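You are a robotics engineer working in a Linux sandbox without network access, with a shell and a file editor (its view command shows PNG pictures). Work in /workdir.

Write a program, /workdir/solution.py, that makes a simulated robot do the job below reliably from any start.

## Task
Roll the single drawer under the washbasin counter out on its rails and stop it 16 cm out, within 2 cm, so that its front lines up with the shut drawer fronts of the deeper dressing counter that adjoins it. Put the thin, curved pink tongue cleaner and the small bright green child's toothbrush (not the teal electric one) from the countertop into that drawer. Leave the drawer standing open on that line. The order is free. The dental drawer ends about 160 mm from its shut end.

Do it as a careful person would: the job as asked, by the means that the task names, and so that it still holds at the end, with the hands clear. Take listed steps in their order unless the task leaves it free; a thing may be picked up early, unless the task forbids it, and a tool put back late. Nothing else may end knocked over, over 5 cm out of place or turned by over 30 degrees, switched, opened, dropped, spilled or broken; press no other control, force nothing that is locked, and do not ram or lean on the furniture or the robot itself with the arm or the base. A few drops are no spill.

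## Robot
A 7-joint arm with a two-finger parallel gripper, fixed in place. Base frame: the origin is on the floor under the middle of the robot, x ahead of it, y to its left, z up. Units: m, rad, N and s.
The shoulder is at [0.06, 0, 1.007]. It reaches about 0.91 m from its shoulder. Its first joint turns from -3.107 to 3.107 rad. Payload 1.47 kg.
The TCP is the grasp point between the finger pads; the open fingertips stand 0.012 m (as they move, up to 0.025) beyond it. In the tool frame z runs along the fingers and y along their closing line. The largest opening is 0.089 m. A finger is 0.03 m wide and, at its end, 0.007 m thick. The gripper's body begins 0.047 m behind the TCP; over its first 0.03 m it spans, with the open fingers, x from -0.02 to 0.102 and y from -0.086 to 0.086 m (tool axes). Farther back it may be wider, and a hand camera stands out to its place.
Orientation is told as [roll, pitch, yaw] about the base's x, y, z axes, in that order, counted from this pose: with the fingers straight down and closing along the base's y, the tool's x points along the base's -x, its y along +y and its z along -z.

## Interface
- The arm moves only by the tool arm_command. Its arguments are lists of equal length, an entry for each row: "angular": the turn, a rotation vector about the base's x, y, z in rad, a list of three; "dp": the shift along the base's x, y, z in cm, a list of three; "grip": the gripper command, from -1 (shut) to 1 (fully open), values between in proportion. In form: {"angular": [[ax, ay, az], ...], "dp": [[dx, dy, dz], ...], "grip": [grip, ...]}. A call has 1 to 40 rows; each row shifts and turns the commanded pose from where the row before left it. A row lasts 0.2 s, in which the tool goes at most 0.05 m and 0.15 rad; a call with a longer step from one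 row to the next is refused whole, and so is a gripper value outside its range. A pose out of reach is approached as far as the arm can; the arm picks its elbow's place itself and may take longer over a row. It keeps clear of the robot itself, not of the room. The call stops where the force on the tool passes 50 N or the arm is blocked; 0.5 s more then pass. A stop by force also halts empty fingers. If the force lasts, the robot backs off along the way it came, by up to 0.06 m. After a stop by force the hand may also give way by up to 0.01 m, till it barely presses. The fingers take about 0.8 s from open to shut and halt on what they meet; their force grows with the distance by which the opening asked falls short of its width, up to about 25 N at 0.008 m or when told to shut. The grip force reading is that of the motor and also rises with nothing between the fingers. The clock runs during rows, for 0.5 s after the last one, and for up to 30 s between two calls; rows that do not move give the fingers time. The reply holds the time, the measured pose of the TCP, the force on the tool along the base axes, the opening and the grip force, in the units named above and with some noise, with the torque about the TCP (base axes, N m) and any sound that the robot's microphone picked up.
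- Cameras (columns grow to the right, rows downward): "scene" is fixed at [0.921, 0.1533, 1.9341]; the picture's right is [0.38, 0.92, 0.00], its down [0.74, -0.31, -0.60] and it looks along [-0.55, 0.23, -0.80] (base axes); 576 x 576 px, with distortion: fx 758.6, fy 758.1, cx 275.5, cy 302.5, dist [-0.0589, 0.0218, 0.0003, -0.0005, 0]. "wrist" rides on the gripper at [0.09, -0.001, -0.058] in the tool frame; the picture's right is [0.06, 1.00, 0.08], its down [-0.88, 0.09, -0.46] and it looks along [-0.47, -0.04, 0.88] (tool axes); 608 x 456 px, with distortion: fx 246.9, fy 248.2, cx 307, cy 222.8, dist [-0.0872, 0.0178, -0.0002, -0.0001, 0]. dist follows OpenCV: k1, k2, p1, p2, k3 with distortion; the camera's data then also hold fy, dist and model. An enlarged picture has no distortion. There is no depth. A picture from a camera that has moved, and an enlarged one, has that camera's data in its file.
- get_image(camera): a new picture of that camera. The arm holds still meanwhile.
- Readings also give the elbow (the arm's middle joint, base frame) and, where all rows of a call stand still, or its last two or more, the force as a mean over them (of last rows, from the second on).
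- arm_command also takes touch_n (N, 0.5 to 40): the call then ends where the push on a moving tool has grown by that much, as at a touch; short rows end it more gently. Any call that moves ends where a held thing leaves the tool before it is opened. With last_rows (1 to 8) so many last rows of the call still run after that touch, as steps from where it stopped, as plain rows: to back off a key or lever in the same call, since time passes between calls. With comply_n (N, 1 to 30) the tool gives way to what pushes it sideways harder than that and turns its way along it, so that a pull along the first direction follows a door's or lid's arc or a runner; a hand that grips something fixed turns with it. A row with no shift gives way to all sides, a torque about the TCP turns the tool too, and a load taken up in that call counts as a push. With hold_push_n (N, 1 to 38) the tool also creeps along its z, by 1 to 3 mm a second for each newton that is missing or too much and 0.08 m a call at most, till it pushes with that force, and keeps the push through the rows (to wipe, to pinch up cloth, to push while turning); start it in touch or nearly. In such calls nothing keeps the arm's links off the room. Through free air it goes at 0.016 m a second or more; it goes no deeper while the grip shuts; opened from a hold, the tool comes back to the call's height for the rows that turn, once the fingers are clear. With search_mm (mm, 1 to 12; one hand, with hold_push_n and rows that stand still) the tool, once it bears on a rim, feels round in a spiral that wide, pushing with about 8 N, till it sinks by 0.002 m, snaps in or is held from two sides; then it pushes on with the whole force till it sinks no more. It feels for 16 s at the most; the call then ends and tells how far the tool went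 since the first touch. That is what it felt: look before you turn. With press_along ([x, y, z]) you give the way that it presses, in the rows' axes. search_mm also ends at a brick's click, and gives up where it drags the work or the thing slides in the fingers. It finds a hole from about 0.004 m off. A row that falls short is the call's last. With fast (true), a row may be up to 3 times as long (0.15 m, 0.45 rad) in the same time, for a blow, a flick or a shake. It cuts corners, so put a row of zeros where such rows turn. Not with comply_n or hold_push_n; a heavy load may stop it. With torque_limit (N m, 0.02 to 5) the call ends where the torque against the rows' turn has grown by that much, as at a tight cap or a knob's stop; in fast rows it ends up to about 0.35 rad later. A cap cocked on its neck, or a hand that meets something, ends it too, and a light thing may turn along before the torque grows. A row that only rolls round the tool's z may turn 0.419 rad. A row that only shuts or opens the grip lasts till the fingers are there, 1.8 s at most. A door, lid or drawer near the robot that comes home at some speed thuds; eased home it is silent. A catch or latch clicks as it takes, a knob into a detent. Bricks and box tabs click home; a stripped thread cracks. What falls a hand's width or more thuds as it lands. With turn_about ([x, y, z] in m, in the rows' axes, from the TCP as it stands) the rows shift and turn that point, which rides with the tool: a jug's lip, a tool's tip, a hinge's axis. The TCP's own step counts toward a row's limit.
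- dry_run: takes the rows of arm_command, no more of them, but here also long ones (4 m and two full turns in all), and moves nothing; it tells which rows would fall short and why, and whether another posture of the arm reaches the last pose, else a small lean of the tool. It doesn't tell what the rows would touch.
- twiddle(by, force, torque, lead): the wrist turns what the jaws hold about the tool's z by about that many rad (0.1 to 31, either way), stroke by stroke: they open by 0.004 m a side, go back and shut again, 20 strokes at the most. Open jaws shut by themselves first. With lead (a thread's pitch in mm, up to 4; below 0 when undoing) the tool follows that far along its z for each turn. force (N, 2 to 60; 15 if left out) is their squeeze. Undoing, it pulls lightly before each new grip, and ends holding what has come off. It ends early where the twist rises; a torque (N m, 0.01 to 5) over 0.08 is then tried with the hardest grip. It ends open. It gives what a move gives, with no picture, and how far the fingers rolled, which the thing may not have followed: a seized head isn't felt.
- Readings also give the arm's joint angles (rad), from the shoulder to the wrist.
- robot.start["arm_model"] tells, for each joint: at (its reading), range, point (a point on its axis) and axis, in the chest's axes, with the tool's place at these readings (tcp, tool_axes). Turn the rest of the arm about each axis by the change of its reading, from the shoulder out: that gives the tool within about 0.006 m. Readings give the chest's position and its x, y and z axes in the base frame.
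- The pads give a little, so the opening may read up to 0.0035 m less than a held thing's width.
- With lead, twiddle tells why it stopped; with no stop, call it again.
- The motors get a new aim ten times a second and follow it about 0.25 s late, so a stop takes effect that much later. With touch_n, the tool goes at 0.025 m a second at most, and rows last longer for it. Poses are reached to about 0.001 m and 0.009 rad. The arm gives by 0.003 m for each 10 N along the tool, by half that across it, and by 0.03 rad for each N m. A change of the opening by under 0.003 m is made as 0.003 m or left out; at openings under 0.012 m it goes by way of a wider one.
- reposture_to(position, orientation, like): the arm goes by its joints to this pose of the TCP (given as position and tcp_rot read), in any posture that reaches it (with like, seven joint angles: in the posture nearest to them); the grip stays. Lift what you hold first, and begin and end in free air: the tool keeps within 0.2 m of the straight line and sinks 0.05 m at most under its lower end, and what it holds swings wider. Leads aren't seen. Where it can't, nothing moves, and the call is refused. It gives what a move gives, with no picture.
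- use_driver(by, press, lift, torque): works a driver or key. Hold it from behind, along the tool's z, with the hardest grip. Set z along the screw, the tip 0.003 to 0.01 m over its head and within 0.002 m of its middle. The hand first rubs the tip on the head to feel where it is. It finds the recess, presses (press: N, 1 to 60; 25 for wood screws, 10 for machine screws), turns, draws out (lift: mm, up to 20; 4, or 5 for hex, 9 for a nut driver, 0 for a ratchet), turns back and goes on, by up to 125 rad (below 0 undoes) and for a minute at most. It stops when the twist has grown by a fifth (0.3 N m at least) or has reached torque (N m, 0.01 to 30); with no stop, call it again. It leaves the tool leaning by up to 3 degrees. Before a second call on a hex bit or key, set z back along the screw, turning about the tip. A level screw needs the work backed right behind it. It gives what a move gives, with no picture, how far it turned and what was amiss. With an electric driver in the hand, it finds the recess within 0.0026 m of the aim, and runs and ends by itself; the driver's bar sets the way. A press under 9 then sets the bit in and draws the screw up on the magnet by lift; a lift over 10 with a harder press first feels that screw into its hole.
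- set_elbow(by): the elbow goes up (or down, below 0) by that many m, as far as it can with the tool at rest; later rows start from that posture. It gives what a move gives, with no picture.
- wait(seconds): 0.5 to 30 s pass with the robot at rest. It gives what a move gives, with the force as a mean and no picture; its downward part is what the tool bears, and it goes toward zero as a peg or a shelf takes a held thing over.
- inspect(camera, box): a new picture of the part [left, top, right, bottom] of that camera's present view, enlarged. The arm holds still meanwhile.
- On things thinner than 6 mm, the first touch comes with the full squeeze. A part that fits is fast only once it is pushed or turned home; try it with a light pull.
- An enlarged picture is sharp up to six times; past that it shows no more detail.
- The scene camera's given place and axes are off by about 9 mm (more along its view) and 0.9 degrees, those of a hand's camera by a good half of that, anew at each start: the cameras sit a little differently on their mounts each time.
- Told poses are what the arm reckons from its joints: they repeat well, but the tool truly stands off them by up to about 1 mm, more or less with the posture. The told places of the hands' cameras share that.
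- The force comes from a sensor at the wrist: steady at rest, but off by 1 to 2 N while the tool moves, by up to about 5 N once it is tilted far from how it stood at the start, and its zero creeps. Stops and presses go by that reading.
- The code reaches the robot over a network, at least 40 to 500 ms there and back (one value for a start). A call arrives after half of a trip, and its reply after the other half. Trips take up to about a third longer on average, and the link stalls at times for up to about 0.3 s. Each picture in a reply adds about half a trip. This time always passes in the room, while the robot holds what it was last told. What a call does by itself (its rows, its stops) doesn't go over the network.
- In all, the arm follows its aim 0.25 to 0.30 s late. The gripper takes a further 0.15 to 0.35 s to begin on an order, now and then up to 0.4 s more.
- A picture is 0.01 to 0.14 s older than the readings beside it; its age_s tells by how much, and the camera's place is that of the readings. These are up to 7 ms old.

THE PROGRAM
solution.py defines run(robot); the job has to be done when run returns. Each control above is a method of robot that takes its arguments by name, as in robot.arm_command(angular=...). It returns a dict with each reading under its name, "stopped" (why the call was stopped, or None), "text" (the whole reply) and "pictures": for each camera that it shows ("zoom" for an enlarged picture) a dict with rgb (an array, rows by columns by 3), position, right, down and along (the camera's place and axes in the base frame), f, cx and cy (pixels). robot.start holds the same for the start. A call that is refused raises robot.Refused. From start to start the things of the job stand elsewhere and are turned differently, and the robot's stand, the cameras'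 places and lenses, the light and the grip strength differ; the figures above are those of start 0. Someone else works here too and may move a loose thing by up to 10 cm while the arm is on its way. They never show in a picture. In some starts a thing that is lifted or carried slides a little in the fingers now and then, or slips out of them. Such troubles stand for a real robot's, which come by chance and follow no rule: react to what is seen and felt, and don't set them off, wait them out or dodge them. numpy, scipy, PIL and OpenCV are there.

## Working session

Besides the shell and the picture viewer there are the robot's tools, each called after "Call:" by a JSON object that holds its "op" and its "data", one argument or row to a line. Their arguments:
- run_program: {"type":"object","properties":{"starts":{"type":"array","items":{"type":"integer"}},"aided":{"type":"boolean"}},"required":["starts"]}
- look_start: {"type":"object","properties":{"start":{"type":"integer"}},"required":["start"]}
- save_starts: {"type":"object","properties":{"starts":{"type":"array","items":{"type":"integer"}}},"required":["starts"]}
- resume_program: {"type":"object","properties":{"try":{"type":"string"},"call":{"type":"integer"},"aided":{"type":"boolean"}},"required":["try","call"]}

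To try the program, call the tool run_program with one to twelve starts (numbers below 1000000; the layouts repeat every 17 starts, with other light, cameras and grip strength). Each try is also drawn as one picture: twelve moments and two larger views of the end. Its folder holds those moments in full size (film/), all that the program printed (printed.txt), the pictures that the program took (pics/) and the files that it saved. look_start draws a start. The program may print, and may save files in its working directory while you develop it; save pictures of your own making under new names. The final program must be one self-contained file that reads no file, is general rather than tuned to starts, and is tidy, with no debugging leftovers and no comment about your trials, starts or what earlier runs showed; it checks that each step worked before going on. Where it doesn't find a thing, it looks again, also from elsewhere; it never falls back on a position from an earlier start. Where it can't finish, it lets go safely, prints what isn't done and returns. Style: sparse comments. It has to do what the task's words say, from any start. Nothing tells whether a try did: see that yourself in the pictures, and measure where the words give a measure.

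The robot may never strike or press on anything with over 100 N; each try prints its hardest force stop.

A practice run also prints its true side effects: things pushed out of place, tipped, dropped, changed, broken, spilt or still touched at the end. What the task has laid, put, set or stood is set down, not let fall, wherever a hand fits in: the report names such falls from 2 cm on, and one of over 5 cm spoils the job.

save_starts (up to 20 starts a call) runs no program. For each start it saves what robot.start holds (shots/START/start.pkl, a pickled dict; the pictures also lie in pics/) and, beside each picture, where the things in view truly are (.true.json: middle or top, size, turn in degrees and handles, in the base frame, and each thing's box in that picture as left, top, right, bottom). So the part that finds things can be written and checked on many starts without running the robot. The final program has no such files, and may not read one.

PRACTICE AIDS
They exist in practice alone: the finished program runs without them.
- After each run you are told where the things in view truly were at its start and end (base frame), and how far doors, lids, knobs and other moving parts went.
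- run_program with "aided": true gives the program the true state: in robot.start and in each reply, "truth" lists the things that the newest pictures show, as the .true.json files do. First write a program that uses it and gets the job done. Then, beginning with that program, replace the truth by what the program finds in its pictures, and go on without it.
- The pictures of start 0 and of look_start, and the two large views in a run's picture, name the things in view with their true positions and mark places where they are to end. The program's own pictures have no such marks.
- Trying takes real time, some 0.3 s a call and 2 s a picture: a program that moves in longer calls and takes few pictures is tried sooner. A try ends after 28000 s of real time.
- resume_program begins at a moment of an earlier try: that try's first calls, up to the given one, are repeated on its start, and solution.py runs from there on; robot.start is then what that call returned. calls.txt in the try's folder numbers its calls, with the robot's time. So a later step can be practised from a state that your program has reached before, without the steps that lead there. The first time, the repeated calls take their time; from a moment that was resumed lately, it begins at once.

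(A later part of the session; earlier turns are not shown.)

```bash
cd /workdir && cat src/b_room.py src/d_kin.py
```

```text
def counter_outline():
    """Straight borders of the pale countertop, which lies to the left of each direction."""
    corner, back = (COUNTER_RIGHT, 0, 0), (COUNTER_RIGHT, COUNTER_DEPTH, 0)
    return joined([segment((COUNTER_LEFT, 0, 0), corner), segment(corner, back)])


def basin_outline():
    angle = np.linspace(0, -2 * np.pi, 140, endpoint=False)
    ring = np.column_stack([BASIN_CENTRE + BASIN_RADII * np.column_stack([np.cos(angle), np.sin(angle)]), 0 * angle])
    return ring, unit(np.roll(ring, -1, 0) - np.roll(ring, 1, 0))


def dressing_outline():
    corner = (COUNTER_RIGHT, DRESSING_FRONT, 0)
    return joined([segment((COUNTER_RIGHT, -0.01, 0), corner), segment(corner, (0.7, DRESSING_FRONT, 0))])


def guess_rooms(views):
    """Likely places of the room as rows (score, x, y, z, yaw), best first, from views still in the base frame."""
    cell, reach, ways = 0.005, 1.8, 36
    axis = np.arange(-reach, reach, cell)
    plane = np.stack([*np.meshgrid(axis, axis), np.full((len(axis),) * 2, COUNTER_HEIGHT)], -1)
    layers = np.zeros((ways + 1, len(axis) // 2, len(axis) // 2), np.float32)
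    for view in views:
        logs = np.log(cv2.GaussianBlur(view.rgb, (0, 0), 1.0) + 20)
        pale = sample(logs[..., 2] - 0.6 * logs[..., :2].mean(-1), view.project(plane))
        seen = ndimage.binary_erosion(view.sees(plane), iterations=4)
        gy, gx = np.gradient(cv2.GaussianBlur(pale, (0, 0), 0.8))
        strength = np.hypot(gx, gy)
        strength, way = seen * strength ** 2 / (strength ** 2 + 0.008 ** 2), np.arctan2(gy, gx)
        for k in range(ways):
            edge = (strength * np.exp(-(wrap(way - 2 * np.pi * k / ways) / 0.25) ** 2)).astype(np.float32)
            edge = cv2.GaussianBlur(cv2.dilate(edge, np.ones((3, 3))), (0, 0), 0.8)
            layers[k] += ((edge - cv2.blur(edge, (21, 21))) * seen)[::2, ::2]
        dim, bright = np.percentile(pale[seen], [50, 93])
        layers[ways] += (np.clip((pale - dim) / (bright - dim) * 2 - 1, -1, 1) * seen)[::2, ::2]

    points, tangents = joined([counter_outline(), basin_outline(), dressing_outline()])
    top = np.stack(np.meshgrid(np.linspace(-0.23, 0.19, 7), np.linspace(0.03, 0.35, 6), [0.0]), -1).reshape(-1, 3)
    weights = np.r_[np.ones(len(points)), np.full(len(top), 0.6)].astype(np.float32)
    stands = np.stack(np.meshgrid(np.arange(-0.7, 0.8, 0.012), np.arange(0.25, 0.72, 0.01)), -1).reshape(-1, 2)
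    side, found = layers.shape[1], []
    for yaw in np.radians(np.arange(0, 360, 1.5)):
        spin = turn(Z * yaw)[:2, :2]
        layer = np.round((bearing(tangents.T) + np.pi / 2 + yaw) * ways / (2 * np.pi)) % ways
        cells = np.round(np.vstack([points, top])[:, :2] @ spin.T / (2 * cell)) @ [1, side]
        cells += np.r_[layer, np.full(len(top), ways)] * side * side
        origins = np.round((stands @ spin.T + reach) / (2 * cell)) @ [1, side]
        scores = weights @ layers.take(cells.astype(int)[:, None] + origins.astype(int), mode="clip")
        found.append([scores.max(), *(spin @ stands[scores.argmax()]), COUNTER_HEIGHT, yaw])
    found = np.array(found)
    peaks = found[found[:, 0] == ndimage.maximum_filter1d(found[:, 0], 11, mode="wrap")]
    return peaks[np.argsort(-peaks[:, 0])][:3]


def landmarks(view):
    """The furniture's edges that this view can show without mistaking one for its neighbour."""
    points, tangents = basin_outline()
    facing = np.sum(np.cross(Z, tangents) * unit(view.eye - points), 1) > 0.05
    curves = [(points[facing], tangents[facing]), segment((COUNTER_RIGHT, 0.01, 0), (COUNTER_RIGHT, 0.34, 0), 0.007)]
    for (points, tangents), thick in ((segment((-0.9, 0, 0), (COUNTER_RIGHT, 0, 0)), COUNTER_THICK),
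                                      (dressing_outline(), None)):
        side = np.sum(np.cross(tangents, Z) * (view.eye - points), 1) / np.sum((view.eye - points) ** 2, 1)
        width = side * COUNTER_THICK * view.focal[0]
        keep = (width < 0.3) | (width > 4)
        curves.append((points[keep], tangents[keep]))
        if thick:
            curves.append((points[width > 4] - thick * Z, tangents[width > 4]))
    points, tangents = joined(curves)
    seen = view.sees(points, margin=6)
    return points[seen], tangents[seen]


def edge_profiles(view, points, tangents, offsets):
    """The colour contrast across projected edges at the given pixel offsets, with the pixels and normals."""
    pixels = view.project(points)
    along = unit(view.project(points + 1e-3 * tangents) - pixels)
    normals = along[..., ::-1] * [1, -1]
    spots = pixels[..., None, :] + offsets[:, None] * normals[..., None, :]
    change = sum(sign * sample(view.logs, spots + (0.6 * sign * normals + slide * along)[..., None, :], np.nan)
                 for sign, slide in product((1, -1), (-1.5, 0, 1.5)))
    return np.nan_to_num(np.linalg.norm(change, axis=-1) / 3), pixels, normals


def nearest_edges(view, points, tangents, reach):
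    """Those points that have an edge within reach pixels, the edges' pixels and their normals."""
    offsets = np.arange(-reach - 1, reach + 1.01, 0.2)
    contrast, pixels, normals = edge_profiles(view, points, tangents, offsets)
    peaks = contrast * (contrast == ndimage.maximum_filter1d(contrast, 11, axis=1))
    peaks[:, [0, -1]] = 0
    best = np.argmax(np.minimum(peaks, 0.15) * np.exp(-(offsets / reach) ** 2), 1)
    good = peaks[np.arange(len(best)), best] > 0.03
    return points[good], (pixels + offsets[best, None] * normals)[good], normals[good]


def calibrate(views, calibration):
    """Fit the room's place and the cameras' mounting to the views; returns the fit and the share of edges it explains."""
    spread = np.r_[0.1, 0.1, 0.02, 0.1, [0.006] * 3, [0.004] * 3, [0.012] * 3, [0.01] * 3]
    expected = np.r_[calibration.values[:4], np.zeros(12)]

    def misfits(values):
        trial, parts = Calibration(values), [(values - expected) / spread]
        for view, (points, pixels, normals) in zip(views, matches):
            view.place(trial)
            miss = np.sum((view.project(points) - pixels) * normals, 1)
            parts.append(np.sign(miss) * tolerance * np.sqrt(np.log1p((miss / tolerance) ** 2)))
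        return np.concatenate(parts)

    values = calibration.values
    for reach in (22, 12, 7, 4, 2, 2):
        for view in views:
            view.place(Calibration(values))
        curves, tolerance = [landmarks(view) for view in views], reach / 4
        matches = [nearest_edges(view, *curve, reach) for view, curve in zip(views, curves)]
        values = least_squares(misfits, values, x_scale=spread, max_nfev=15).x
    explained = np.sum(np.abs(misfits(values)[16:]) < 0.65) / max(1, sum(len(points) for points, _ in curves))
    return Calibration(values), explained


class Linkage:
    """The arm's joints, to foresee where its links will go. Works in the base frame."""

    def __init__(self, start):
        model = start["arm_model"]
        self.rest, self.limits = np.array(model["at"]), np.array(model["range"])
        self.points = np.vstack([model["point"], model["tcp"]]) + start["chest position"]
        self.hinges = unit(model["axis"])
        self.skews = np.array([np.cross(np.eye(3), hinge) for hinge in self.hinges])
        self.tool = Rotation.from_euler("xyz", start["tcp_rot"]).as_matrix() @ TOOL_DOWN

    def forward(self, angles):
        """The joints' points and the TCP, the joints' axes, and the tool's axes."""
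        change = (angles - self.rest)[:, None, None]
        turns = np.eye(3) + np.sin(change) * self.skews + (1 - np.cos(change)) * self.skews @ self.skews
        points, hinges, axes = self.points.copy(), self.hinges.copy(), np.eye(3)
        for i in range(7):
            axes = axes @ turns[i]
            hinges[i] = axes @ self.hinges[i]
            points[i + 1] = points[i] + axes @ (self.points[i + 1] - self.points[i])
        return points, hinges, axes @ self.tool

    def step(self, angles, point, axes):
        """The least joint motion to a nearby tool pose, and how far that still misses."""
        for _ in range(8):
            points, hinges, tool = self.forward(angles)
            spin = axes @ tool.T
            error = np.r_[point - points[7], 0.15 * (spin - spin.T)[[2, 0, 1], [1, 2, 0]]]
            if np.linalg.norm(error) < 5e-4:
                break
            jacobian = np.vstack([np.cross(hinges, points[7] - points[:7]).T, 0.3 * hinges.T])
            change = jacobian.T @ np.linalg.solve(jacobian @ jacobian.T + 1e-4 * np.eye(6), error)
            angles = np.clip(angles + np.clip(change, -0.3, 0.3), *self.limits.T)
        return angles, np.linalg.norm(error)

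    def links(self, angles):
        """Elbow, forearm and wrist as spheres (x, y, z, radius)."""
        points, hinges, _ = self.forward(angles)
        elbow, wrist, flange = points[3], points[5], points[6]
        along, across = hinges[4], hinges[5]
        chain = np.array([elbow + 0.07 * hinges[3], elbow - 0.07 * hinges[3], wrist - 0.27 * along, wrist - 0.2 * along,
                          wrist - 0.13 * along, wrist - 0.06 * along - 0.055 * across, wrist - 0.07 * across,
                          wrist + 0.025 * across, flange - 0.097 * hinges[6], flange - 0.04 * hinges[6], wrist])
        chain = np.vstack([chain, (chain[1:] + chain[:-1]) / 2])
        return np.column_stack([chain, np.full(len(chain), 0.045)])

    def home_postures(self, direction):
        """A high pose towards a bearing, tool down, and postures that reach it with the elbow swung to either side."""
        pose = SHOULDER + 0.43 * heading(direction) + 0.15 * Z, tool_axes(-Z, heading(direction))
        postures = []
        for swing, pitch in ((0, 0), (0.9, 0.4), (-0.9, 0.4), (1.4, 0.9), (-1.4, 0.9)):
            angles = np.array([wrap(direction - swing), pitch, swing, 1.7, -pitch * np.sign(swing), 1.5, 0])
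            for _ in range(3):
                angles, miss = self.step(angles, *pose)
            if miss < 1e-3:
                postures.append(angles)
        return pose, postures
```

```bash
cd /workdir && cat src/e_space.py src/f_arm.py
```

```text
def finger_reach(opening):
    return 0.025 - 2.6 * (opening - 0.018) ** 2


def beads(a, b, radius):
    """A capsule as spheres (x, y, z, radius)."""
    a, b = np.array(a, float), np.array(b, float)
    n = 2 + int(np.linalg.norm(b - a) / radius)
    return np.column_stack([np.linspace(a, b, n), np.full(n, radius)])


def shell(low, high, step=0.013):
    """The surface of a box as spheres without radius."""
    grid = np.stack(np.meshgrid(*(np.linspace(a, b, 2 + int(abs(b - a) / step)) for a, b in zip(low, high))), -1)
    grid = grid[np.any(np.isclose(grid, low) | np.isclose(grid, high), -1)]
    return np.column_stack([grid, np.zeros(len(grid))])


def hand_shape(opening, camera_box):
    """The hand as spheres in the tool frame."""
    half, tip = opening / 2, finger_reach(opening)
    knuckle = np.array([0.0, 0.043 + 0.48 * opening - opening ** 2, -0.043 - 0.27 * opening])
    finger = np.vstack([shell((-0.015, half, tip - 0.009), (0.015, half + 0.007, tip), 0.008),
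                        shell((-0.016, half, tip - 0.05), (0.016, half + 0.013, tip - 0.009)),
                        *(beads((x, half + 0.009, tip - 0.046), knuckle + x * X, 0.008) for x in (-0.008, 0.008)),
                        beads(knuckle, (0, 0.04, -0.09), 0.008)])
    body = shell((-0.038, -0.051, -0.155), (0.038, 0.051, -0.047))
    body[:, 0] *= np.interp(body[:, 2], [-0.12, -0.047], [1.0, 0.56])
    return np.vstack([finger, finger * [1, -1, 1, 1], body,
                      shell((-0.058, -0.018, -0.125), (-0.034, 0.018, -0.085)),
                      beads((0, -0.044, -0.17), (0, 0.044, -0.17), 0.012),
                      beads((0, 0, -0.17), (0, 0, -0.25), 0.043),
                      beads(camera_box, (0.035, 0, -0.128), 0.008), [[*camera_box, 0.022]]])


def forearm_shape(pose, shoulder):
    """Roughly where the wrist and forearm are for a tool pose, as spheres in the room."""
    point, axes = pose
    wrist = point - 0.247 * axes[:, 2]
    span = wrist - shoulder
    elbow = shoulder + 0.35 * span + Z * np.sqrt(max(0.29 ** 2 - (0.42 * np.linalg.norm(span)) ** 2, 0.002))
    back = elbow - wrist
    offset = back - axes[:, 2] * (back @ axes[:, 2]) - 0.1 * Z
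    joint = wrist + 0.076 * unit(offset - axes[:, 2] * (offset @ axes[:, 2]))
    return np.vstack([beads(joint, wrist, 0.05), beads(joint, elbow, 0.05)])


def carried(shape, pose):
    return np.column_stack([pose[0] + shape[:, :3] @ pose[1].T, shape[:, 3]])


class Space:
    """What the arm must keep clear of: boxes (low, high) and posts (x, y, radius, top) on the counter."""

    def __init__(self, shoulder, drawer_out, boxes=(), posts=(), countertop=True):
        self.shoulder, self.posts = shoulder, list(posts)
        front = TRAY_FRONT - drawer_out
        self.boxes = [
            ((-1.1, PANEL_BACK, -0.9), (COUNTER_RIGHT, 0.6, -0.04)),
            ((COUNTER_RIGHT, DRESSING_FRONT, -0.9), (3, 0.6, 0 if countertop else -0.02)),
            ((COUNTER_RIGHT + 0.1, DRESSING_FRONT - 0.02, -0.9), (3, 0.6, -0.05)),
            ((COUNTER_RIGHT + 0.03, 0.1, 0), (3, 0.6, 0.125)),
            ((COUNTER_RIGHT + 0.06, 0.27, 0), (3, 0.6, 0.23)),
            ((-1.1, 0.435, 0), (3, 0.6, 0.22)),
            ((-1.1, 0.3, 0), (-0.42, 0.6, 0.09)),
            ((-1.1, 0.52, 0), (3, 0.9, 2)),
            ((-1.1, 0.4, 0.42), (3, 0.9, 2)),
            ((-PANEL_HALF, PANEL_FRONT - drawer_out, PANEL_BOTTOM), (PANEL_HALF, PANEL_BACK - drawer_out, PANEL_TOP)),
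            ((-TRAY_HALF, front - 0.02, TRAY_FLOOR), (TRAY_HALF, front, TRAY_TOP)),
            ((-TRAY_HALF - 0.014, front - 0.02, PANEL_BOTTOM), (-TRAY_HALF, 0.1, TRAY_TOP)),
            ((TRAY_HALF, front - 0.02, PANEL_BOTTOM), (TRAY_HALF + 0.014, 0.1, TRAY_TOP)),
            *boxes]
        if countertop:
            self.boxes.append(((-1.1, 0, -COUNTER_THICK), (COUNTER_RIGHT, 0.6, 0)))

    def gap(self, shape, poses, enough=0.04):
        """The least clearance of a tool-frame shape and the forearm over the poses."""
        spheres = np.vstack([part for pose in poses
                             for part in (carried(shape, pose), forearm_shape(pose, self.shoulder))])
        centres, radii = spheres[:, :3].T, spheres[:, 3]
        bounds = (centres - radii).min(1) - enough, (centres + radii).max(1) + enough
        least = enough
        for low, high in np.array(self.boxes):
            if np.all(low < bounds[1]) and np.all(high > bounds[0]):
                beyond = np.maximum(low[:, None] - centres, centres - high[:, None])
                distance = np.sqrt((np.maximum(beyond, 0) ** 2).sum(0)) + np.minimum(beyond.max(0), 0)
                least = min(least, (distance - radii).min())
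        for x, y, radius, top in self.posts:
            beyond = np.array([np.hypot(centres[0] - x, centres[1] - y) - radius, centres[2] - top])
            distance = np.hypot(*np.maximum(beyond, 0)) + np.minimum(beyond.max(0), 0)
            least = min(least, (distance - radii).min())
        return least


def between(a, b, share):
    return a[0] + share * (b[0] - a[0]), turn(share * rotvec(b[1] @ a[1].T)) @ a[1]


def subdivided(path, step, spin):
    """The poses after the path's first, no farther apart than step and spin."""
    poses = []
    for a, b in zip(path, path[1:]):
        size = max(np.linalg.norm(b[0] - a[0]) / step, np.linalg.norm(rotvec(b[1] @ a[1].T)) / spin)
        n = max(1, int(np.ceil(size)))
        poses += [between(a, b, (i + 1) / n) for i in range(n)]
    return poses


def shifted(pose, shift):
    return pose[0] + shift, pose[1]


def lean_and_twist(axes):
    """An orientation as a lean (rotation vector) away from straight down, and the camera side's bearing."""
    hinge = np.cross(-Z, axes[:, 2])
    lean = unit(hinge) * np.arctan2(np.linalg.norm(hinge), -axes[2, 2])
    return lean, bearing(turn(-lean) @ axes[:, 0])


def leaning(lean, twist):
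    return turn(lean) @ tool_axes(-Z, heading(twist))


class Setback(Exception):
    """A step did not work out."""


class Arm:
    """The robot, commanded in the room frame. A pose is (point, axes)."""

    def __init__(self, robot):
        self.robot, self.reading = robot, robot.start
        self.calibration = Calibration()
        self.opening = FULL_OPENING
        point, axes = self.pose
        camera = View(robot.start["pictures"]["wrist"], "wrist", self.calibration)
        self.told_camera = (camera.eye - point) @ axes, axes.T @ camera.axes

    @property
    def pose(self):
        axes = Rotation.from_euler("xyz", self.reading["tcp_rot"]).as_matrix() @ TOOL_DOWN
        return self.calibration.to_room(self.reading["position"]), self.calibration.axes.T @ axes

    @property
    def shoulder(self):
        return self.calibration.to_room(SHOULDER)

    @property
    def width(self):
        return self.reading["grip_width"]

    @property
    def force(self):
        return np.asarray(self.reading["ft_force"]) @ self.calibration.axes

    @property
    def camera(self):
        """The hand camera's place and axes in the tool frame."""
        (eye, axes), mount = self.told_camera, self.calibration.mount("wrist")
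        return eye + axes @ mount[3:], axes @ turn(mount[:3])

    def shape(self, opening=None):
        eye, axes = self.camera
        return hand_shape(self.width if opening is None else opening, eye - 0.022 * axes[:, 2])

    def rows(self, start, poses):
        pairs, to_base = list(zip([start] + poses, poses)), self.calibration.axes
        return dict(dp=[(100 * to_base @ (b[0] - a[0])).tolist() for a, b in pairs],
                    angular=[(to_base @ rotvec(b[1] @ a[1].T)).tolist() for a, b in pairs],
                    grip=[float(2 * self.opening / FULL_OPENING - 1)] * len(pairs))

    def reaches(self, path):
        try:
            reply = self.robot.dry_run(**self.rows(self.pose, path))
        except self.robot.Refused as refusal:
            trace("dry_run refused", refusal)
            return False
        trace("dry", len(path), reply["text"][:260])
        return "every row is in reach" in reply["text"]

    def send(self, path, step=0.04, spin=0.13, start=None, **options):
        """Run along the path; returns why the arm stopped early, or None. Under load, start is the pose last asked."""
        start = start or self.pose
        rows = self.rows(start, subdivided([start] + path, step, spin))
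        for i in range(0, len(rows["dp"]), 40):
            self.reading = self.robot.arm_command(**{k: v[i:i + 40] for k, v in rows.items()}, **options)
            if self.reading["stopped"]:
                break
        trace("move t=%.1f" % self.reading["time"], self.pose[0], "off", self.pose[0] - path[-1][0], "q", np.round(self.reading["joint angles"], 2), "F", self.force.round(1), self.width, self.reading["stopped"], {k: v for k, v in self.reading.items() if k not in self.robot.start and "allow" not in k} or "")
        return self.reading["stopped"]

    def miss(self, goal):
        point, axes = self.pose
        return np.linalg.norm(point - goal[0]) + 0.1 * np.linalg.norm(rotvec(axes @ goal[1].T))

    def follow(self, path, **options):
        stopped = self.send(path, **options)
        if not stopped and 0.003 < self.miss(path[-1]) < 0.03:
            stopped = self.send(path[-1:], **options)
        if stopped or self.miss(path[-1]) > 0.008:
            raise Setback(f"the arm did not get through ({stopped or 'out of reach'})")

    def grip(self, opening, **options):
        self.opening = min(opening, FULL_OPENING)
        self.send([self.pose] * 2, **options)

    def rest(self, seconds=0.5):
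        self.reading = self.robot.wait(seconds=seconds)

    def outward(self, point):
        return bearing(point - self.shoulder)

    def strain(self, pose):
        """How awkward a pose is for the arm: 0 when easy, about 1 at the edge of what it can do."""
        joint = forearm_shape(pose, self.shoulder)[0, :3] - self.shoulder
        twist = wrap(lean_and_twist(pose[1])[1] - bearing(joint))
        excess = [(np.linalg.norm(joint) - 0.56) / 0.085, (0.28 - np.hypot(*joint[:2])) / 0.16, (abs(twist) - 2.2) / 1.2]
        return float(np.sum(np.maximum(excess, 0) ** 2))

    def route(self, start, goal, wrist_angle, stops, turning):
        """A path through the stops, with the given shares of the turn done at each, and the last joint's angle after it.

        The hand turns the way round that keeps that joint off its limits.
        """
        (lean, twist), (end_lean, end_twist) = lean_and_twist(start[1]), lean_and_twist(goal[1])
        swing = wrap(self.outward(goal[0] - 0.2 * goal[1][:, 2]) - self.outward(start[0] - 0.2 * start[1][:, 2]))
        end_angle = wrap(wrist_angle + swing - (end_twist - twist))
        spin = wrist_angle + swing - end_angle
        points, shares, path = [start[0], *stops, goal[0]], [0, *turning, 1], []
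        for i in range(len(points) - 1):
            n = 1 + int(abs(spin) * (shares[i + 1] - shares[i]))
            for point, share in zip(np.linspace(*points[i:i + 2], n + 1)[1:], np.linspace(*shares[i:i + 2], n + 1)[1:]):
                path.append((point, leaning(lean + share * (end_lean - lean), twist + share * spin)))
        return path, end_angle

    def routes(self, goal, space, shape, start=None, wrist_angle=None, margin=0.03):
        """Clear routes to a pose, the short and low ones first."""
        start = start or self.pose
        wrist_angle = self.reading["joint angles"][6] if wrist_angle is None else wrist_angle
        a, b = start[0], goal[0]
        options = [([], [])]
        across = np.cross(Z, unit((b - a) * [1, 1, 0]))
        for rise in (0.0, 0.03, 0.07, 0.12, 0.18, 0.26):
            level = max(a[2], b[2]) + rise
            over_a, over_b = np.r_[a[:2], level], np.r_[b[:2], level]
            for aside in (0.0, 0.06, -0.06, 0.13, -0.13):
                via = (over_a + over_b) / 2 + aside * across
                if level < 0.42 or rise == 0:
                    options += [([over_a, via, over_b], [0, share, 1]) for share in (0.5, 0.0, 1.0)]
        options.sort(key=lambda o: round(np.linalg.norm(np.diff([a, *o[0], b], axis=0), axis=1).sum(), 4))
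        ends = [space.gap(shape, [pose]) for pose in (start, goal)]
        for stops, turning in options:
            path, end_angle = self.route(start, goal, wrist_angle, stops, turning)
            poses = subdivided([start] + path, 0.02, 0.12)
            gone = np.arange(1, len(poses) + 1)
            needed = np.minimum(margin, np.minimum(ends[0] + 0.001 * gone, ends[1] + 0.001 * gone[::-1]) - 0.005)
            order = np.argsort(gone % 4, kind="stable")
            if all(space.gap(shape, [poses[i]]) >= needed[i] for i in order):
                yield path, end_angle

    def way_to(self, goal, space, shape, then=(), margin=0.03, tries=2):
        """A clear path to the goal, after which the arm can also do the poses in then; or None."""
        for path, _ in islice(self.routes(goal, space, shape, margin=margin), 0, 4 * tries, 4):
            if self.reaches(path + list(then)):
                return path
        return None

    def look(self, camera, around=None):
        """A new view; enlarged to the given room points, if any."""
        if around is None:
            picture = self.robot.get_image(camera=camera)["pictures"][camera]
        else:
            whole = View(self.robot.start["pictures"][camera], camera, self.calibration)
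            if camera == "wrist":
                (point, axes), (eye, facing) = self.pose, self.camera
                whole.eye, whole.axes = point + axes @ eye, axes @ facing
            pixels = np.clip(whole.project(around), 0, whole.size)
            half = whole.size / 2 * np.clip((np.ptp(pixels, axis=0) / whole.size).max(), 0.2, 1.0)
            middle = np.clip((pixels.min(0) + pixels.max(0)) / 2, half, whole.size - half)
            box = [int(round(v)) for v in (*(middle - half), *(middle + half))]
            picture = self.robot.inspect(camera=camera, box=box)["pictures"]["zoom"]
        view = View(picture, camera, self.calibration)
        self.mask_hand(view)
        record(self, view)
        return view

    def mask_hand(self, view):
        """Mark what the fingers (or, for the scene camera, the hand and forearm) hide."""
        half, tip = self.width / 2, finger_reach(self.width)
        if view.camera == "wrist":
            parts = [shell((-0.02, half - 0.004, tip - 0.05), (0.02, half + 0.018, tip + 0.004)),
                     shell((-0.02, half, -0.06), (0.02, half + 0.05, tip - 0.04)),
                     shell((-0.03, 0, -0.06), (0.026, 0.055, -0.044))]
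            for part in parts + [part * [1, -1, 1, 1] for part in parts]:
                corners = view.project(carried(part, self.pose)[:, :3])
                cv2.fillConvexPoly(view.clear, cv2.convexHull(np.clip(corners, -1e4, 1e4).astype(np.int32)), 0.0)
            dark = cv2.dilate((view.rgb.max(-1) < 55).astype(np.uint8), np.ones((5, 5)))
            view.clear[dark == 0] = 1.0
        else:
            spheres = np.vstack([carried(self.shape(), self.pose), forearm_shape(self.pose, self.shoulder)])
            sizes = view.focal[0] * (spheres[:, 3] + 0.012) / np.linalg.norm(spheres[:, :3] - view.eye, axis=1)
            for pixel, size in zip(np.clip(view.project(spheres[:, :3]), -1e4, 1e4), sizes):
                cv2.circle(view.clear, (int(pixel[0]), int(pixel[1])), int(size), 0.0, -1)
```

```bash
cd /workdir && cat dev/aided_job.py dev/debug_part.py dev/common.py dev/mont.py dev/t_cal.py
```

```text
def true_room(things):
    T={t['name']:t for t in things}
    d=T['dental drawer'];n=-np.array(d['axis']);n=n/np.linalg.norm(n);h=np.array(d['handles'][0])+n*d['now']
    return np.r_[h+n*.009+Z*.1175,np.arctan2(n[1],n[0])-np.pi/2]

def viewpoints(arm, eye, target, side):
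    place, facing = arm.camera
    options = []
    for pull, roll in product((0, .05, .1, .16), (0, .35, -.35, .7, -.7, 1.2, -1.2)):
        at = eye - pull * heading(arm.outward(eye))
        look = tool_axes(target - at, heading(arm.outward(eye) + side + roll))
        axes = np.column_stack([look[:, 1], -look[:, 0], look[:, 2]]) @ facing.T
        pose = at - axes @ place, axes
        options.append((arm.strain(pose) + 4 * pull + .4 * abs(roll), pose))
    return [pose for _, pose in sorted(options, key=lambda o: o[0])]

def view_from(arm, space, eye, target, side):
    for pose in viewpoints(arm, np.array(eye), np.array(target), side)[:8]:
        if space.gap(arm.shape(), [pose]) < .02: continue
        path = arm.way_to(pose, space, arm.shape())
        if path:
            arm.follow(path)
            return arm.look("wrist")
    print("NO VIEW", eye)

def handle_pose(out, tilt, slant, side):
    axes = turn(X * tilt) @ turn(Y * slant) @ tool_axes(-Z, side * X)
    return HANDLE - out * Y - (0.009 + .006 * abs(slant)) * axes[:, 2], axes

def slide(arm, start, end, things):
    options = []
    shape = arm.shape(.022)
    s0, s1 = Space(arm.shoulder, start, **things), Space(arm.shoulder, end, **things)
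    tilts = [(50, 50), (50, 43), (50, 36)] if start < .05 else [(50, 50), (43, 43), (36, 36)]
    for (t0, t1), slant, side in product(np.radians(tilts), np.radians([0, 15, -15, 30, -30, 42, -42]), (1, -1)):
        a, b = handle_pose(start, t0, slant, side), handle_pose(end, t1, slant, side)
        gap = min(s0.gap(shape, [a]), s1.gap(shape, [b]))
        if gap > .002:
            options.append((arm.strain(a) + arm.strain(b) + .3 * abs(slant) + (t0 - t1) - 60 * gap, a, b, np.degrees([t0, t1, slant]), side, gap))
    for c, a, b, *info in sorted(options, key=lambda o: o[0])[:35]:
        pre, post = shifted(a, -.06 * a[1][:, 2]), shifted(b, -.03 * b[1][:, 2])
        trace("handle", c, info)
        loose = shifted(a, -.05 * Y) if start < .05 else a
        path = arm.way_to(pre, s0, shape, [a, loose, b, post], tries=1, margin=.02)
        if path:
            arm.opening = .022; arm.follow(path); arm.look("wrist")
            arm.follow([a], step=.004, touch_n=6)
            arm.grip(0)
            if start < .05:
                arm.send([shifted(a, -.003 * Z - .005 * Y), shifted(a, -.005 * Z - .035 * Y), loose], start=a, step=.005)
            arm.send([b], step=.01, start=loose)
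            arm.look("scene")
            trace("drawer", truth(arm)["dental drawer"]["now"])
            arm.grip(.022); arm.look("wrist")
            arm.follow([post], step=.015)
            return
    raise Setback("no handle grasp")

def truth(arm):
    arm.rest()
    return {t['name']: t for t in arm.reading['truth']}

def brush_shape(foot, axis):
    s = np.linspace(.008, .158, 16)
    return np.column_stack([foot + np.outer(s, axis), np.interp(s, [0, .012, .02, .045, .095, .13, .14], [.017, .017, .0125, .0125, .004, .004, .01])])

def berths(arm, space, load, axis, slots, dip):
    hand = arm.shape(arm.width + .012)
    options = []
    for way, lean in product((1, -1), np.radians([8, 14])):
        own = np.column_stack([axis, unit(Y - axis * axis[1]), np.cross(axis, unit(Y - axis * axis[1]))])
        if own[2, 2] < 0: own = own * [1, -1, -1]
        along = way * X * np.cos(dip) + Z * np.sin(dip)
        down = unit(-Z + along * along[2])
        axes = turn(X * lean) @ np.column_stack([along, np.cross(down, along), down]) @ own.T
        body = carried(load, (np.zeros(3), axes))
        mid = (body[:, :3].min(0) + body[:, :3].max(0)) / 2
        low = min((body[:, 2] - body[:, 3]).min(), carried(hand, (np.zeros(3), axes))[:, 2].min())
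        for x in slots:
            best = None
            for y in np.arange(-.07, -.025, .005):
                pose = np.array([x - mid[0], y, TRAY_FLOOR + .006 - low]), axes
                up = turn(X * lean) @ Z
                gap = space.gap(np.vstack([hand, load]), [shifted(pose, up * h) for h in (0, .025, .05)])
                if best is None or gap > best[0]: best = gap, pose, up
            options.append((arm.strain(best[1]) - 100 * min(best[0], .012) + abs(x - slots[0]), *best, way, np.degrees(lean), x))
    return sorted(options, key=lambda o: o[0])

def lay(arm, space, load, axis, slots, dip):
    shape = np.vstack([arm.shape(), load])
    for c, gap, pose, up, *info in berths(arm, space, load, axis, slots, dip)[:10]:
        trace("berth", c, gap, pose[0], info)
        if gap < .004: continue
        hover = shifted(pose, up * .19)
        path = arm.way_to(hover, space, shape, [pose], margin=.015)
        if path:
            arm.follow(path, step=.025, spin=.1); arm.look("wrist"); arm.look("scene", [arm.pose[0] + .15, arm.pose[0] - .15, arm.pose[0]+[.15,-.15,0], arm.pose[0]-[.15,-.15,0]])
            arm.follow([shifted(pose, up * .04)], step=.005, touch_n=6)
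            arm.send([shifted(pose, -up * .008)], step=.0015, touch_n=2.5)
            arm.look("wrist")
            arm.grip(arm.width + .014)
            arm.look("wrist")
            arm.follow([hover], step=.015); arm.look("wrist")
            return
    raise Setback("no berth")

def run(robot):
    try: run2(robot)
    except Setback as e: print('SETBACK', e)

def run2(robot):
    arm = Arm(robot)
    arm.calibration.values[:4] = true_room(robot.start['truth'])
    trace("room", arm.calibration.values[:4], "shoulder", arm.shoulder)
    unknown = dict(boxes=[((-.3, 0.02, 0), (.3, .6, .225))])
    space = Space(arm.shoulder, 0, **unknown)
    arm.look("scene"); T = truth(arm)
    if arm.pose[0][2] < .3: arm.follow([shifted(arm.pose, Z * (.3 - arm.pose[0][2]))])
    plan = [((.12, .12, .42), (0, .2, 0), -1.2), ((-.06, .2, .43), (-.06, .22, 0), 0), ((-.25, .12, .42), (-.08, .2, 0), 1.4)]
    if arm.reading["joint angles"][6] > 0: plan.reverse()
    plan.append(((-.03, -.17, .32), (0, .1, 0), plan[-1][2] / 2))
    for v in plan:
        view_from(arm, space, *v); T.update(truth(arm))
    L = lambda k: arm.calibration.to_room(T[k]['centre'])
    posts = [(*L('rinsing cup')[:2], .039, .105), (*L('electric toothbrush')[:2], .016, .15), (*L('electric toothbrush')[:2], .01, .225), (.136, .367, .038, .19), (*L('sponge')[:2], .055, .033)]
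    foot = L('child toothbrush') * [1, 1, 0]
    slide(arm, 0, .176, dict(posts=posts + [(*foot[:2], .017, .167)]))
    space = Space(arm.shoulder, .176, posts=posts)
    full = Space(arm.shoulder, .176, posts=posts + [(*foot[:2], .012, .167)])
    arm.grip(FULL_OPENING)
    view_from(arm, full, (0, -.1, .2), (0, -.04, -.16), 0)
    options = []
    shape = arm.shape(.04)
    for az, tilt in product(np.radians(np.arange(0, 360, 10)), np.radians([38, 45, 55])):
        axes = tool_axes(heading(az) * np.sin(tilt) - Z * np.cos(tilt), -heading(az))
        pose = foot + Z * .11 - .012 * axes[:, 2], axes
        pre = shifted(pose, -.055 * heading(az) + .03 * Z)
        gap = space.gap(shape, [pose, between(pose, pre, .5), pre])
        options.append((arm.strain(pose) - 80 * min(gap, .025) + abs(tilt - np.radians(55)), pose, pre, gap, np.degrees([az, tilt])))
    arm.grip(.04)
    for c, pose, pre, *info in sorted(options, key=lambda o: o[0])[:15]:
        trace("brush", c, info)
        path = arm.way_to(pre, full, shape, [pose, shifted(pose, .05 * Z)])
        if path: break
    arm.follow(path); arm.look("wrist"); arm.look("scene", [foot + .12, foot - .12, foot + [.12, -.12, .17], foot + [-.12, .12, .17]])
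    arm.follow([pose], step=.012); arm.look("wrist")
    arm.grip(0)
    arm.follow([shifted(pose, .035 * Z)], step=.01); arm.look("wrist")
    axis = Z @ pose[1]
    lay(arm, space, brush_shape((foot - pose[0]) @ pose[1], axis), axis, (.06, .03, 0, -.03, -.06), np.radians(9))
    arm.grip(FULL_OPENING)
    view_from(arm, space, (-.18, .12, .3), (-.18, .18, 0), 0); T.update(truth(arm))
    c = L('tongue cleaner'); yaw = np.radians(T['tongue cleaner']['yaw']) - arm.calibration.values[3] + np.radians(147)
    at = c * [1, 1, 0] + turn(Z * yaw) @ [.014, .004, 0]; along = heading(np.radians(108) + yaw)
    options = []
    shape = arm.shape(.024)
    flat = Space(arm.shoulder, .176, posts=posts, countertop=False)
    for side, pitch, roll, skew in product((1, -1), np.radians([0, 12, -12, 25, -25]), np.radians([0, 7, -7, 14, -14]), (0,)):
        axes = turn(along * roll) @ turn(np.cross(Z, along) * pitch) @ tool_axes(-Z, side * along)
        pose = at - .025 * axes[:, 2], axes
        pose = shifted(pose, -Z * carried(shape, pose)[:, 2].min())
        pre = shifted(pose, -.05 * axes[:, 2])
        gap = flat.gap(shape, [pose, between(pose, pre, .5), pre])
        options.append((arm.strain(pose) - 100 * min(gap, .015) + abs(pitch) + 2 * abs(roll), pose, pre, gap, side, np.degrees([pitch, roll])))
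    arm.grip(.024)
    for c, pose, pre, *info in sorted(options, key=lambda o: o[0])[:15]:
        trace("cleaner", c, info)
        path = arm.way_to(pre, space, shape, [pose])
        if path: break
    arm.follow(path); arm.look("wrist")
    arm.follow([shifted(pose, .008 * Z)], step=.012)
    arm.send([shifted(pose, -.006 * Z)], step=.001, touch_n=2.5)
    arm.send([shifted(arm.pose, .0012 * Z)])
    arm.grip(0); pose = arm.pose
    arm.follow([shifted(pose, .04 * Z)], step=.01); arm.look("wrist")
    axis = along @ pose[1]
    mid = (at + .005 * Z - pose[0]) @ pose[1]
    lay(arm, space, beads(mid - .06 * axis, mid + .07 * axis, .006), axis, (-.08, -.05, 0), 0)
    slide(arm, .176, .16, dict(posts=posts))
    arm.grip(FULL_OPENING)
    view_from(arm, full, (0, -.1, .2), (0, -.04, -.16), 0)


import pickle as _pickle
np.set_printoptions(precision=4, suppress=True, linewidth=250)
_count = [0]
def trace(*a):
    print(*a, file=open("trace.txt", "a"))
def record(arm, view):
    _count[0] += 1
    trace("picture", _count[0], view.camera)
    _pickle.dump(dict(picture=view.picture, camera=view.camera, clear=view.clear > .5, cal=arm.calibration.values.copy(), reading={k: v for k, v in arm.reading.items() if k != "pictures"}), open("v%02d.pkl" % _count[0], "wb"))
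np.set_printoptions(legacy="1.25")
import pickle,json,glob,sys,os,time,numpy as np,cv2
np.set_printoptions(precision=4,suppress=True,linewidth=200)
def load_src(g):
    exec(compile(''.join(open(f).read() for f in sorted(glob.glob('/workdir/src/*.py'))),'sol','exec'),g)
def true_room(things):
    T={t['name']:t for t in things}
    d=T['dental drawer'];n=-np.array(d['axis']);n=n/np.linalg.norm(n);h=np.array(d['handles'][0])+n*d['now']
    yaw=np.arctan2(n[1],n[0])-np.pi/2
    ref={'drain lift rod':(-.5585,.4175),'basin cold tap':(-.4745,.408),'green hand soap pump':(-.2955,.4585),'outlet test button':(-.164,.568)}
    es=[]
    for k,v in ref.items():
        if k in T:
            q=np.array(T[k]['centre'])-h; es.append((np.arctan2(q[1],q[0])-np.arctan2(v[1],v[0])-yaw+np.pi)%(2*np.pi)-np.pi)
    if es: yaw+=np.mean(es)
    n=np.array([-np.sin(yaw),np.cos(yaw),0])
    z=T['child toothbrush']['foot_top_z'][0] if 'child toothbrush' in T else h[2]+.1175
    o=h+n*.009; o[2]=(z+h[2]+.1175)/2
    return np.r_[o,yaw]
def shot(i):
    s=pickle.load(open(f'/workdir/shots/{i}/start.pkl','rb'))
    th=json.load(open(f'/workdir/shots/{i}/pics/000_scene.true.json'))['things']
    return s,th
def layout_things(i):
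    T={}
    for j in range(i%17,60,17):
        for t in shot(j)[1]: T[t['name']]=t
    return list(T.values())
def fk(m,q):
    from scipy.spatial.transform import Rotation
    R=np.eye(3);t=np.zeros(3);pts=[]
    for i in range(7):
        p=np.array(m['point'][i]);pts.append(R@p+t)
        Ri=Rotation.from_rotvec(np.array(m['axis'][i])*(q[i]-m['at'][i])).as_matrix()
        t=t+R@(p-Ri@p);R=R@Ri
    return np.array(pts+[R@m['tcp']+t])+[0,0,1.007]
def load_view(g,run,k,cal=None):
    P=pickle.load(open(f'/workdir/runs/{run}/v{k:02d}.pkl','rb'))
    v=g['View'](P['picture'],P['camera'],cal or g['Calibration'](P['cal']));v.clear=P['clear'].astype(np.float32);v.reading=P['reading'];v.cal=P['cal']
    return v
import sys,pickle,cv2,numpy as np
# mont.py out cols height files...
out,cols,H=sys.argv[1],int(sys.argv[2]),int(sys.argv[3])
ims=[]
for f in sys.argv[4:]:
    if f.endswith('pkl'):
        P=pickle.load(open(f,'rb')); im=P.get('picture',P)['rgb'][...,::-1].copy()
    else: im=cv2.imread(f)
    ims.append(cv2.resize(im,(round(im.shape[1]*H/im.shape[0]),H),interpolation=cv2.INTER_AREA if H<im.shape[0] else cv2.INTER_CUBIC))
rows=[np.hstack(ims[i:i+cols]) for i in range(0,len(ims),cols)]
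W=max(r.shape[1] for r in rows)
cv2.imwrite(out,np.vstack([np.pad(r,((0,0),(0,W-r.shape[1]),(0,0))) for r in rows]))
from common import *
load_src(globals())
ims=[]
for run in sys.argv[1:]:
    i=int(run.split('start')[1]);tr=true_room(layout_things(i))
    V=[load_view(globals(),run,k,Calibration()) for k in range(1,6)];t=time.time()
    g=guess_rooms(V[1:]);c=Calibration();c.values[:4]=g[0,1:]
    c,ex=calibrate(V,c);e=c.values[:4]-tr
    print(run,'err mm',(e[:3]@c.axes*1e3).round(1),'deg %.2f'%np.degrees(wrap(e[3])),'expl %.2f'%ex,'mount',(c.values[4:]*1e3).round(0),'%.1fs'%(time.time()-t))
    for v in V[:3]+V[4:]:
        im=v.rgb[...,::-1].astype(np.uint8).copy();p,px,n=nearest_edges(v,*landmarks(v),3);m=np.sum((v.project(p)-px)*n,1)
        for a,b in zip(px,m): cv2.circle(im,tuple(np.round(a).astype(int)),2,(0,255,0) if abs(b)<.5 else (0,0,255) if b>0 else (255,0,0),-1)
        ims.append(cv2.resize(im,(400,300),interpolation=cv2.INTER_AREA))
cv2.imwrite('my/a.png',np.vstack([np.hstack(ims[i:i+4]) for i in range(0,min(len(ims),8),4)]))
```

```bash
cd /workdir && ls runs/010_start16 runs/010_start0 && python dev/mont.py my/a.png 4 330 runs/010_start16/v0[1-9].pkl runs/010_start16/v1[0-9].pkl runs/010_start16/v20.pkl; nproc; free -g
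```

```text
runs/010_start0:
calls.txt
film
film.png
pics
printed.txt
solution.py
trace.txt
v01.pkl
v02.pkl
v03.pkl
v04.pkl
v05.pkl
v06.pkl
v07.pkl
v08.pkl
v09.pkl
v10.pkl
v11.pkl
v12.pkl
v13.pkl

runs/010_start16:
calls.txt
film
film.png
pics
printed.txt
solution.py
trace.txt
v01.pkl
v02.pkl
v03.pkl
v04.pkl
v05.pkl
v06.pkl
v07.pkl
v08.pkl
v09.pkl
v10.pkl
v11.pkl
v12.pkl
v13.pkl
v14.pkl
v15.pkl
v16.pkl
v17.pkl
v18.pkl
v19.pkl
v20.pkl
v21.pkl
v22.pkl
v23.pkl
v24.pkl
v25.pkl
v26.pkl
v27.pkl
v28.pkl
v29.pkl
v30.pkl
2
               total        used        free      shared  buff/cache   available
Mem:               3           0           3           0           0           3
Swap:              0           0           0
```

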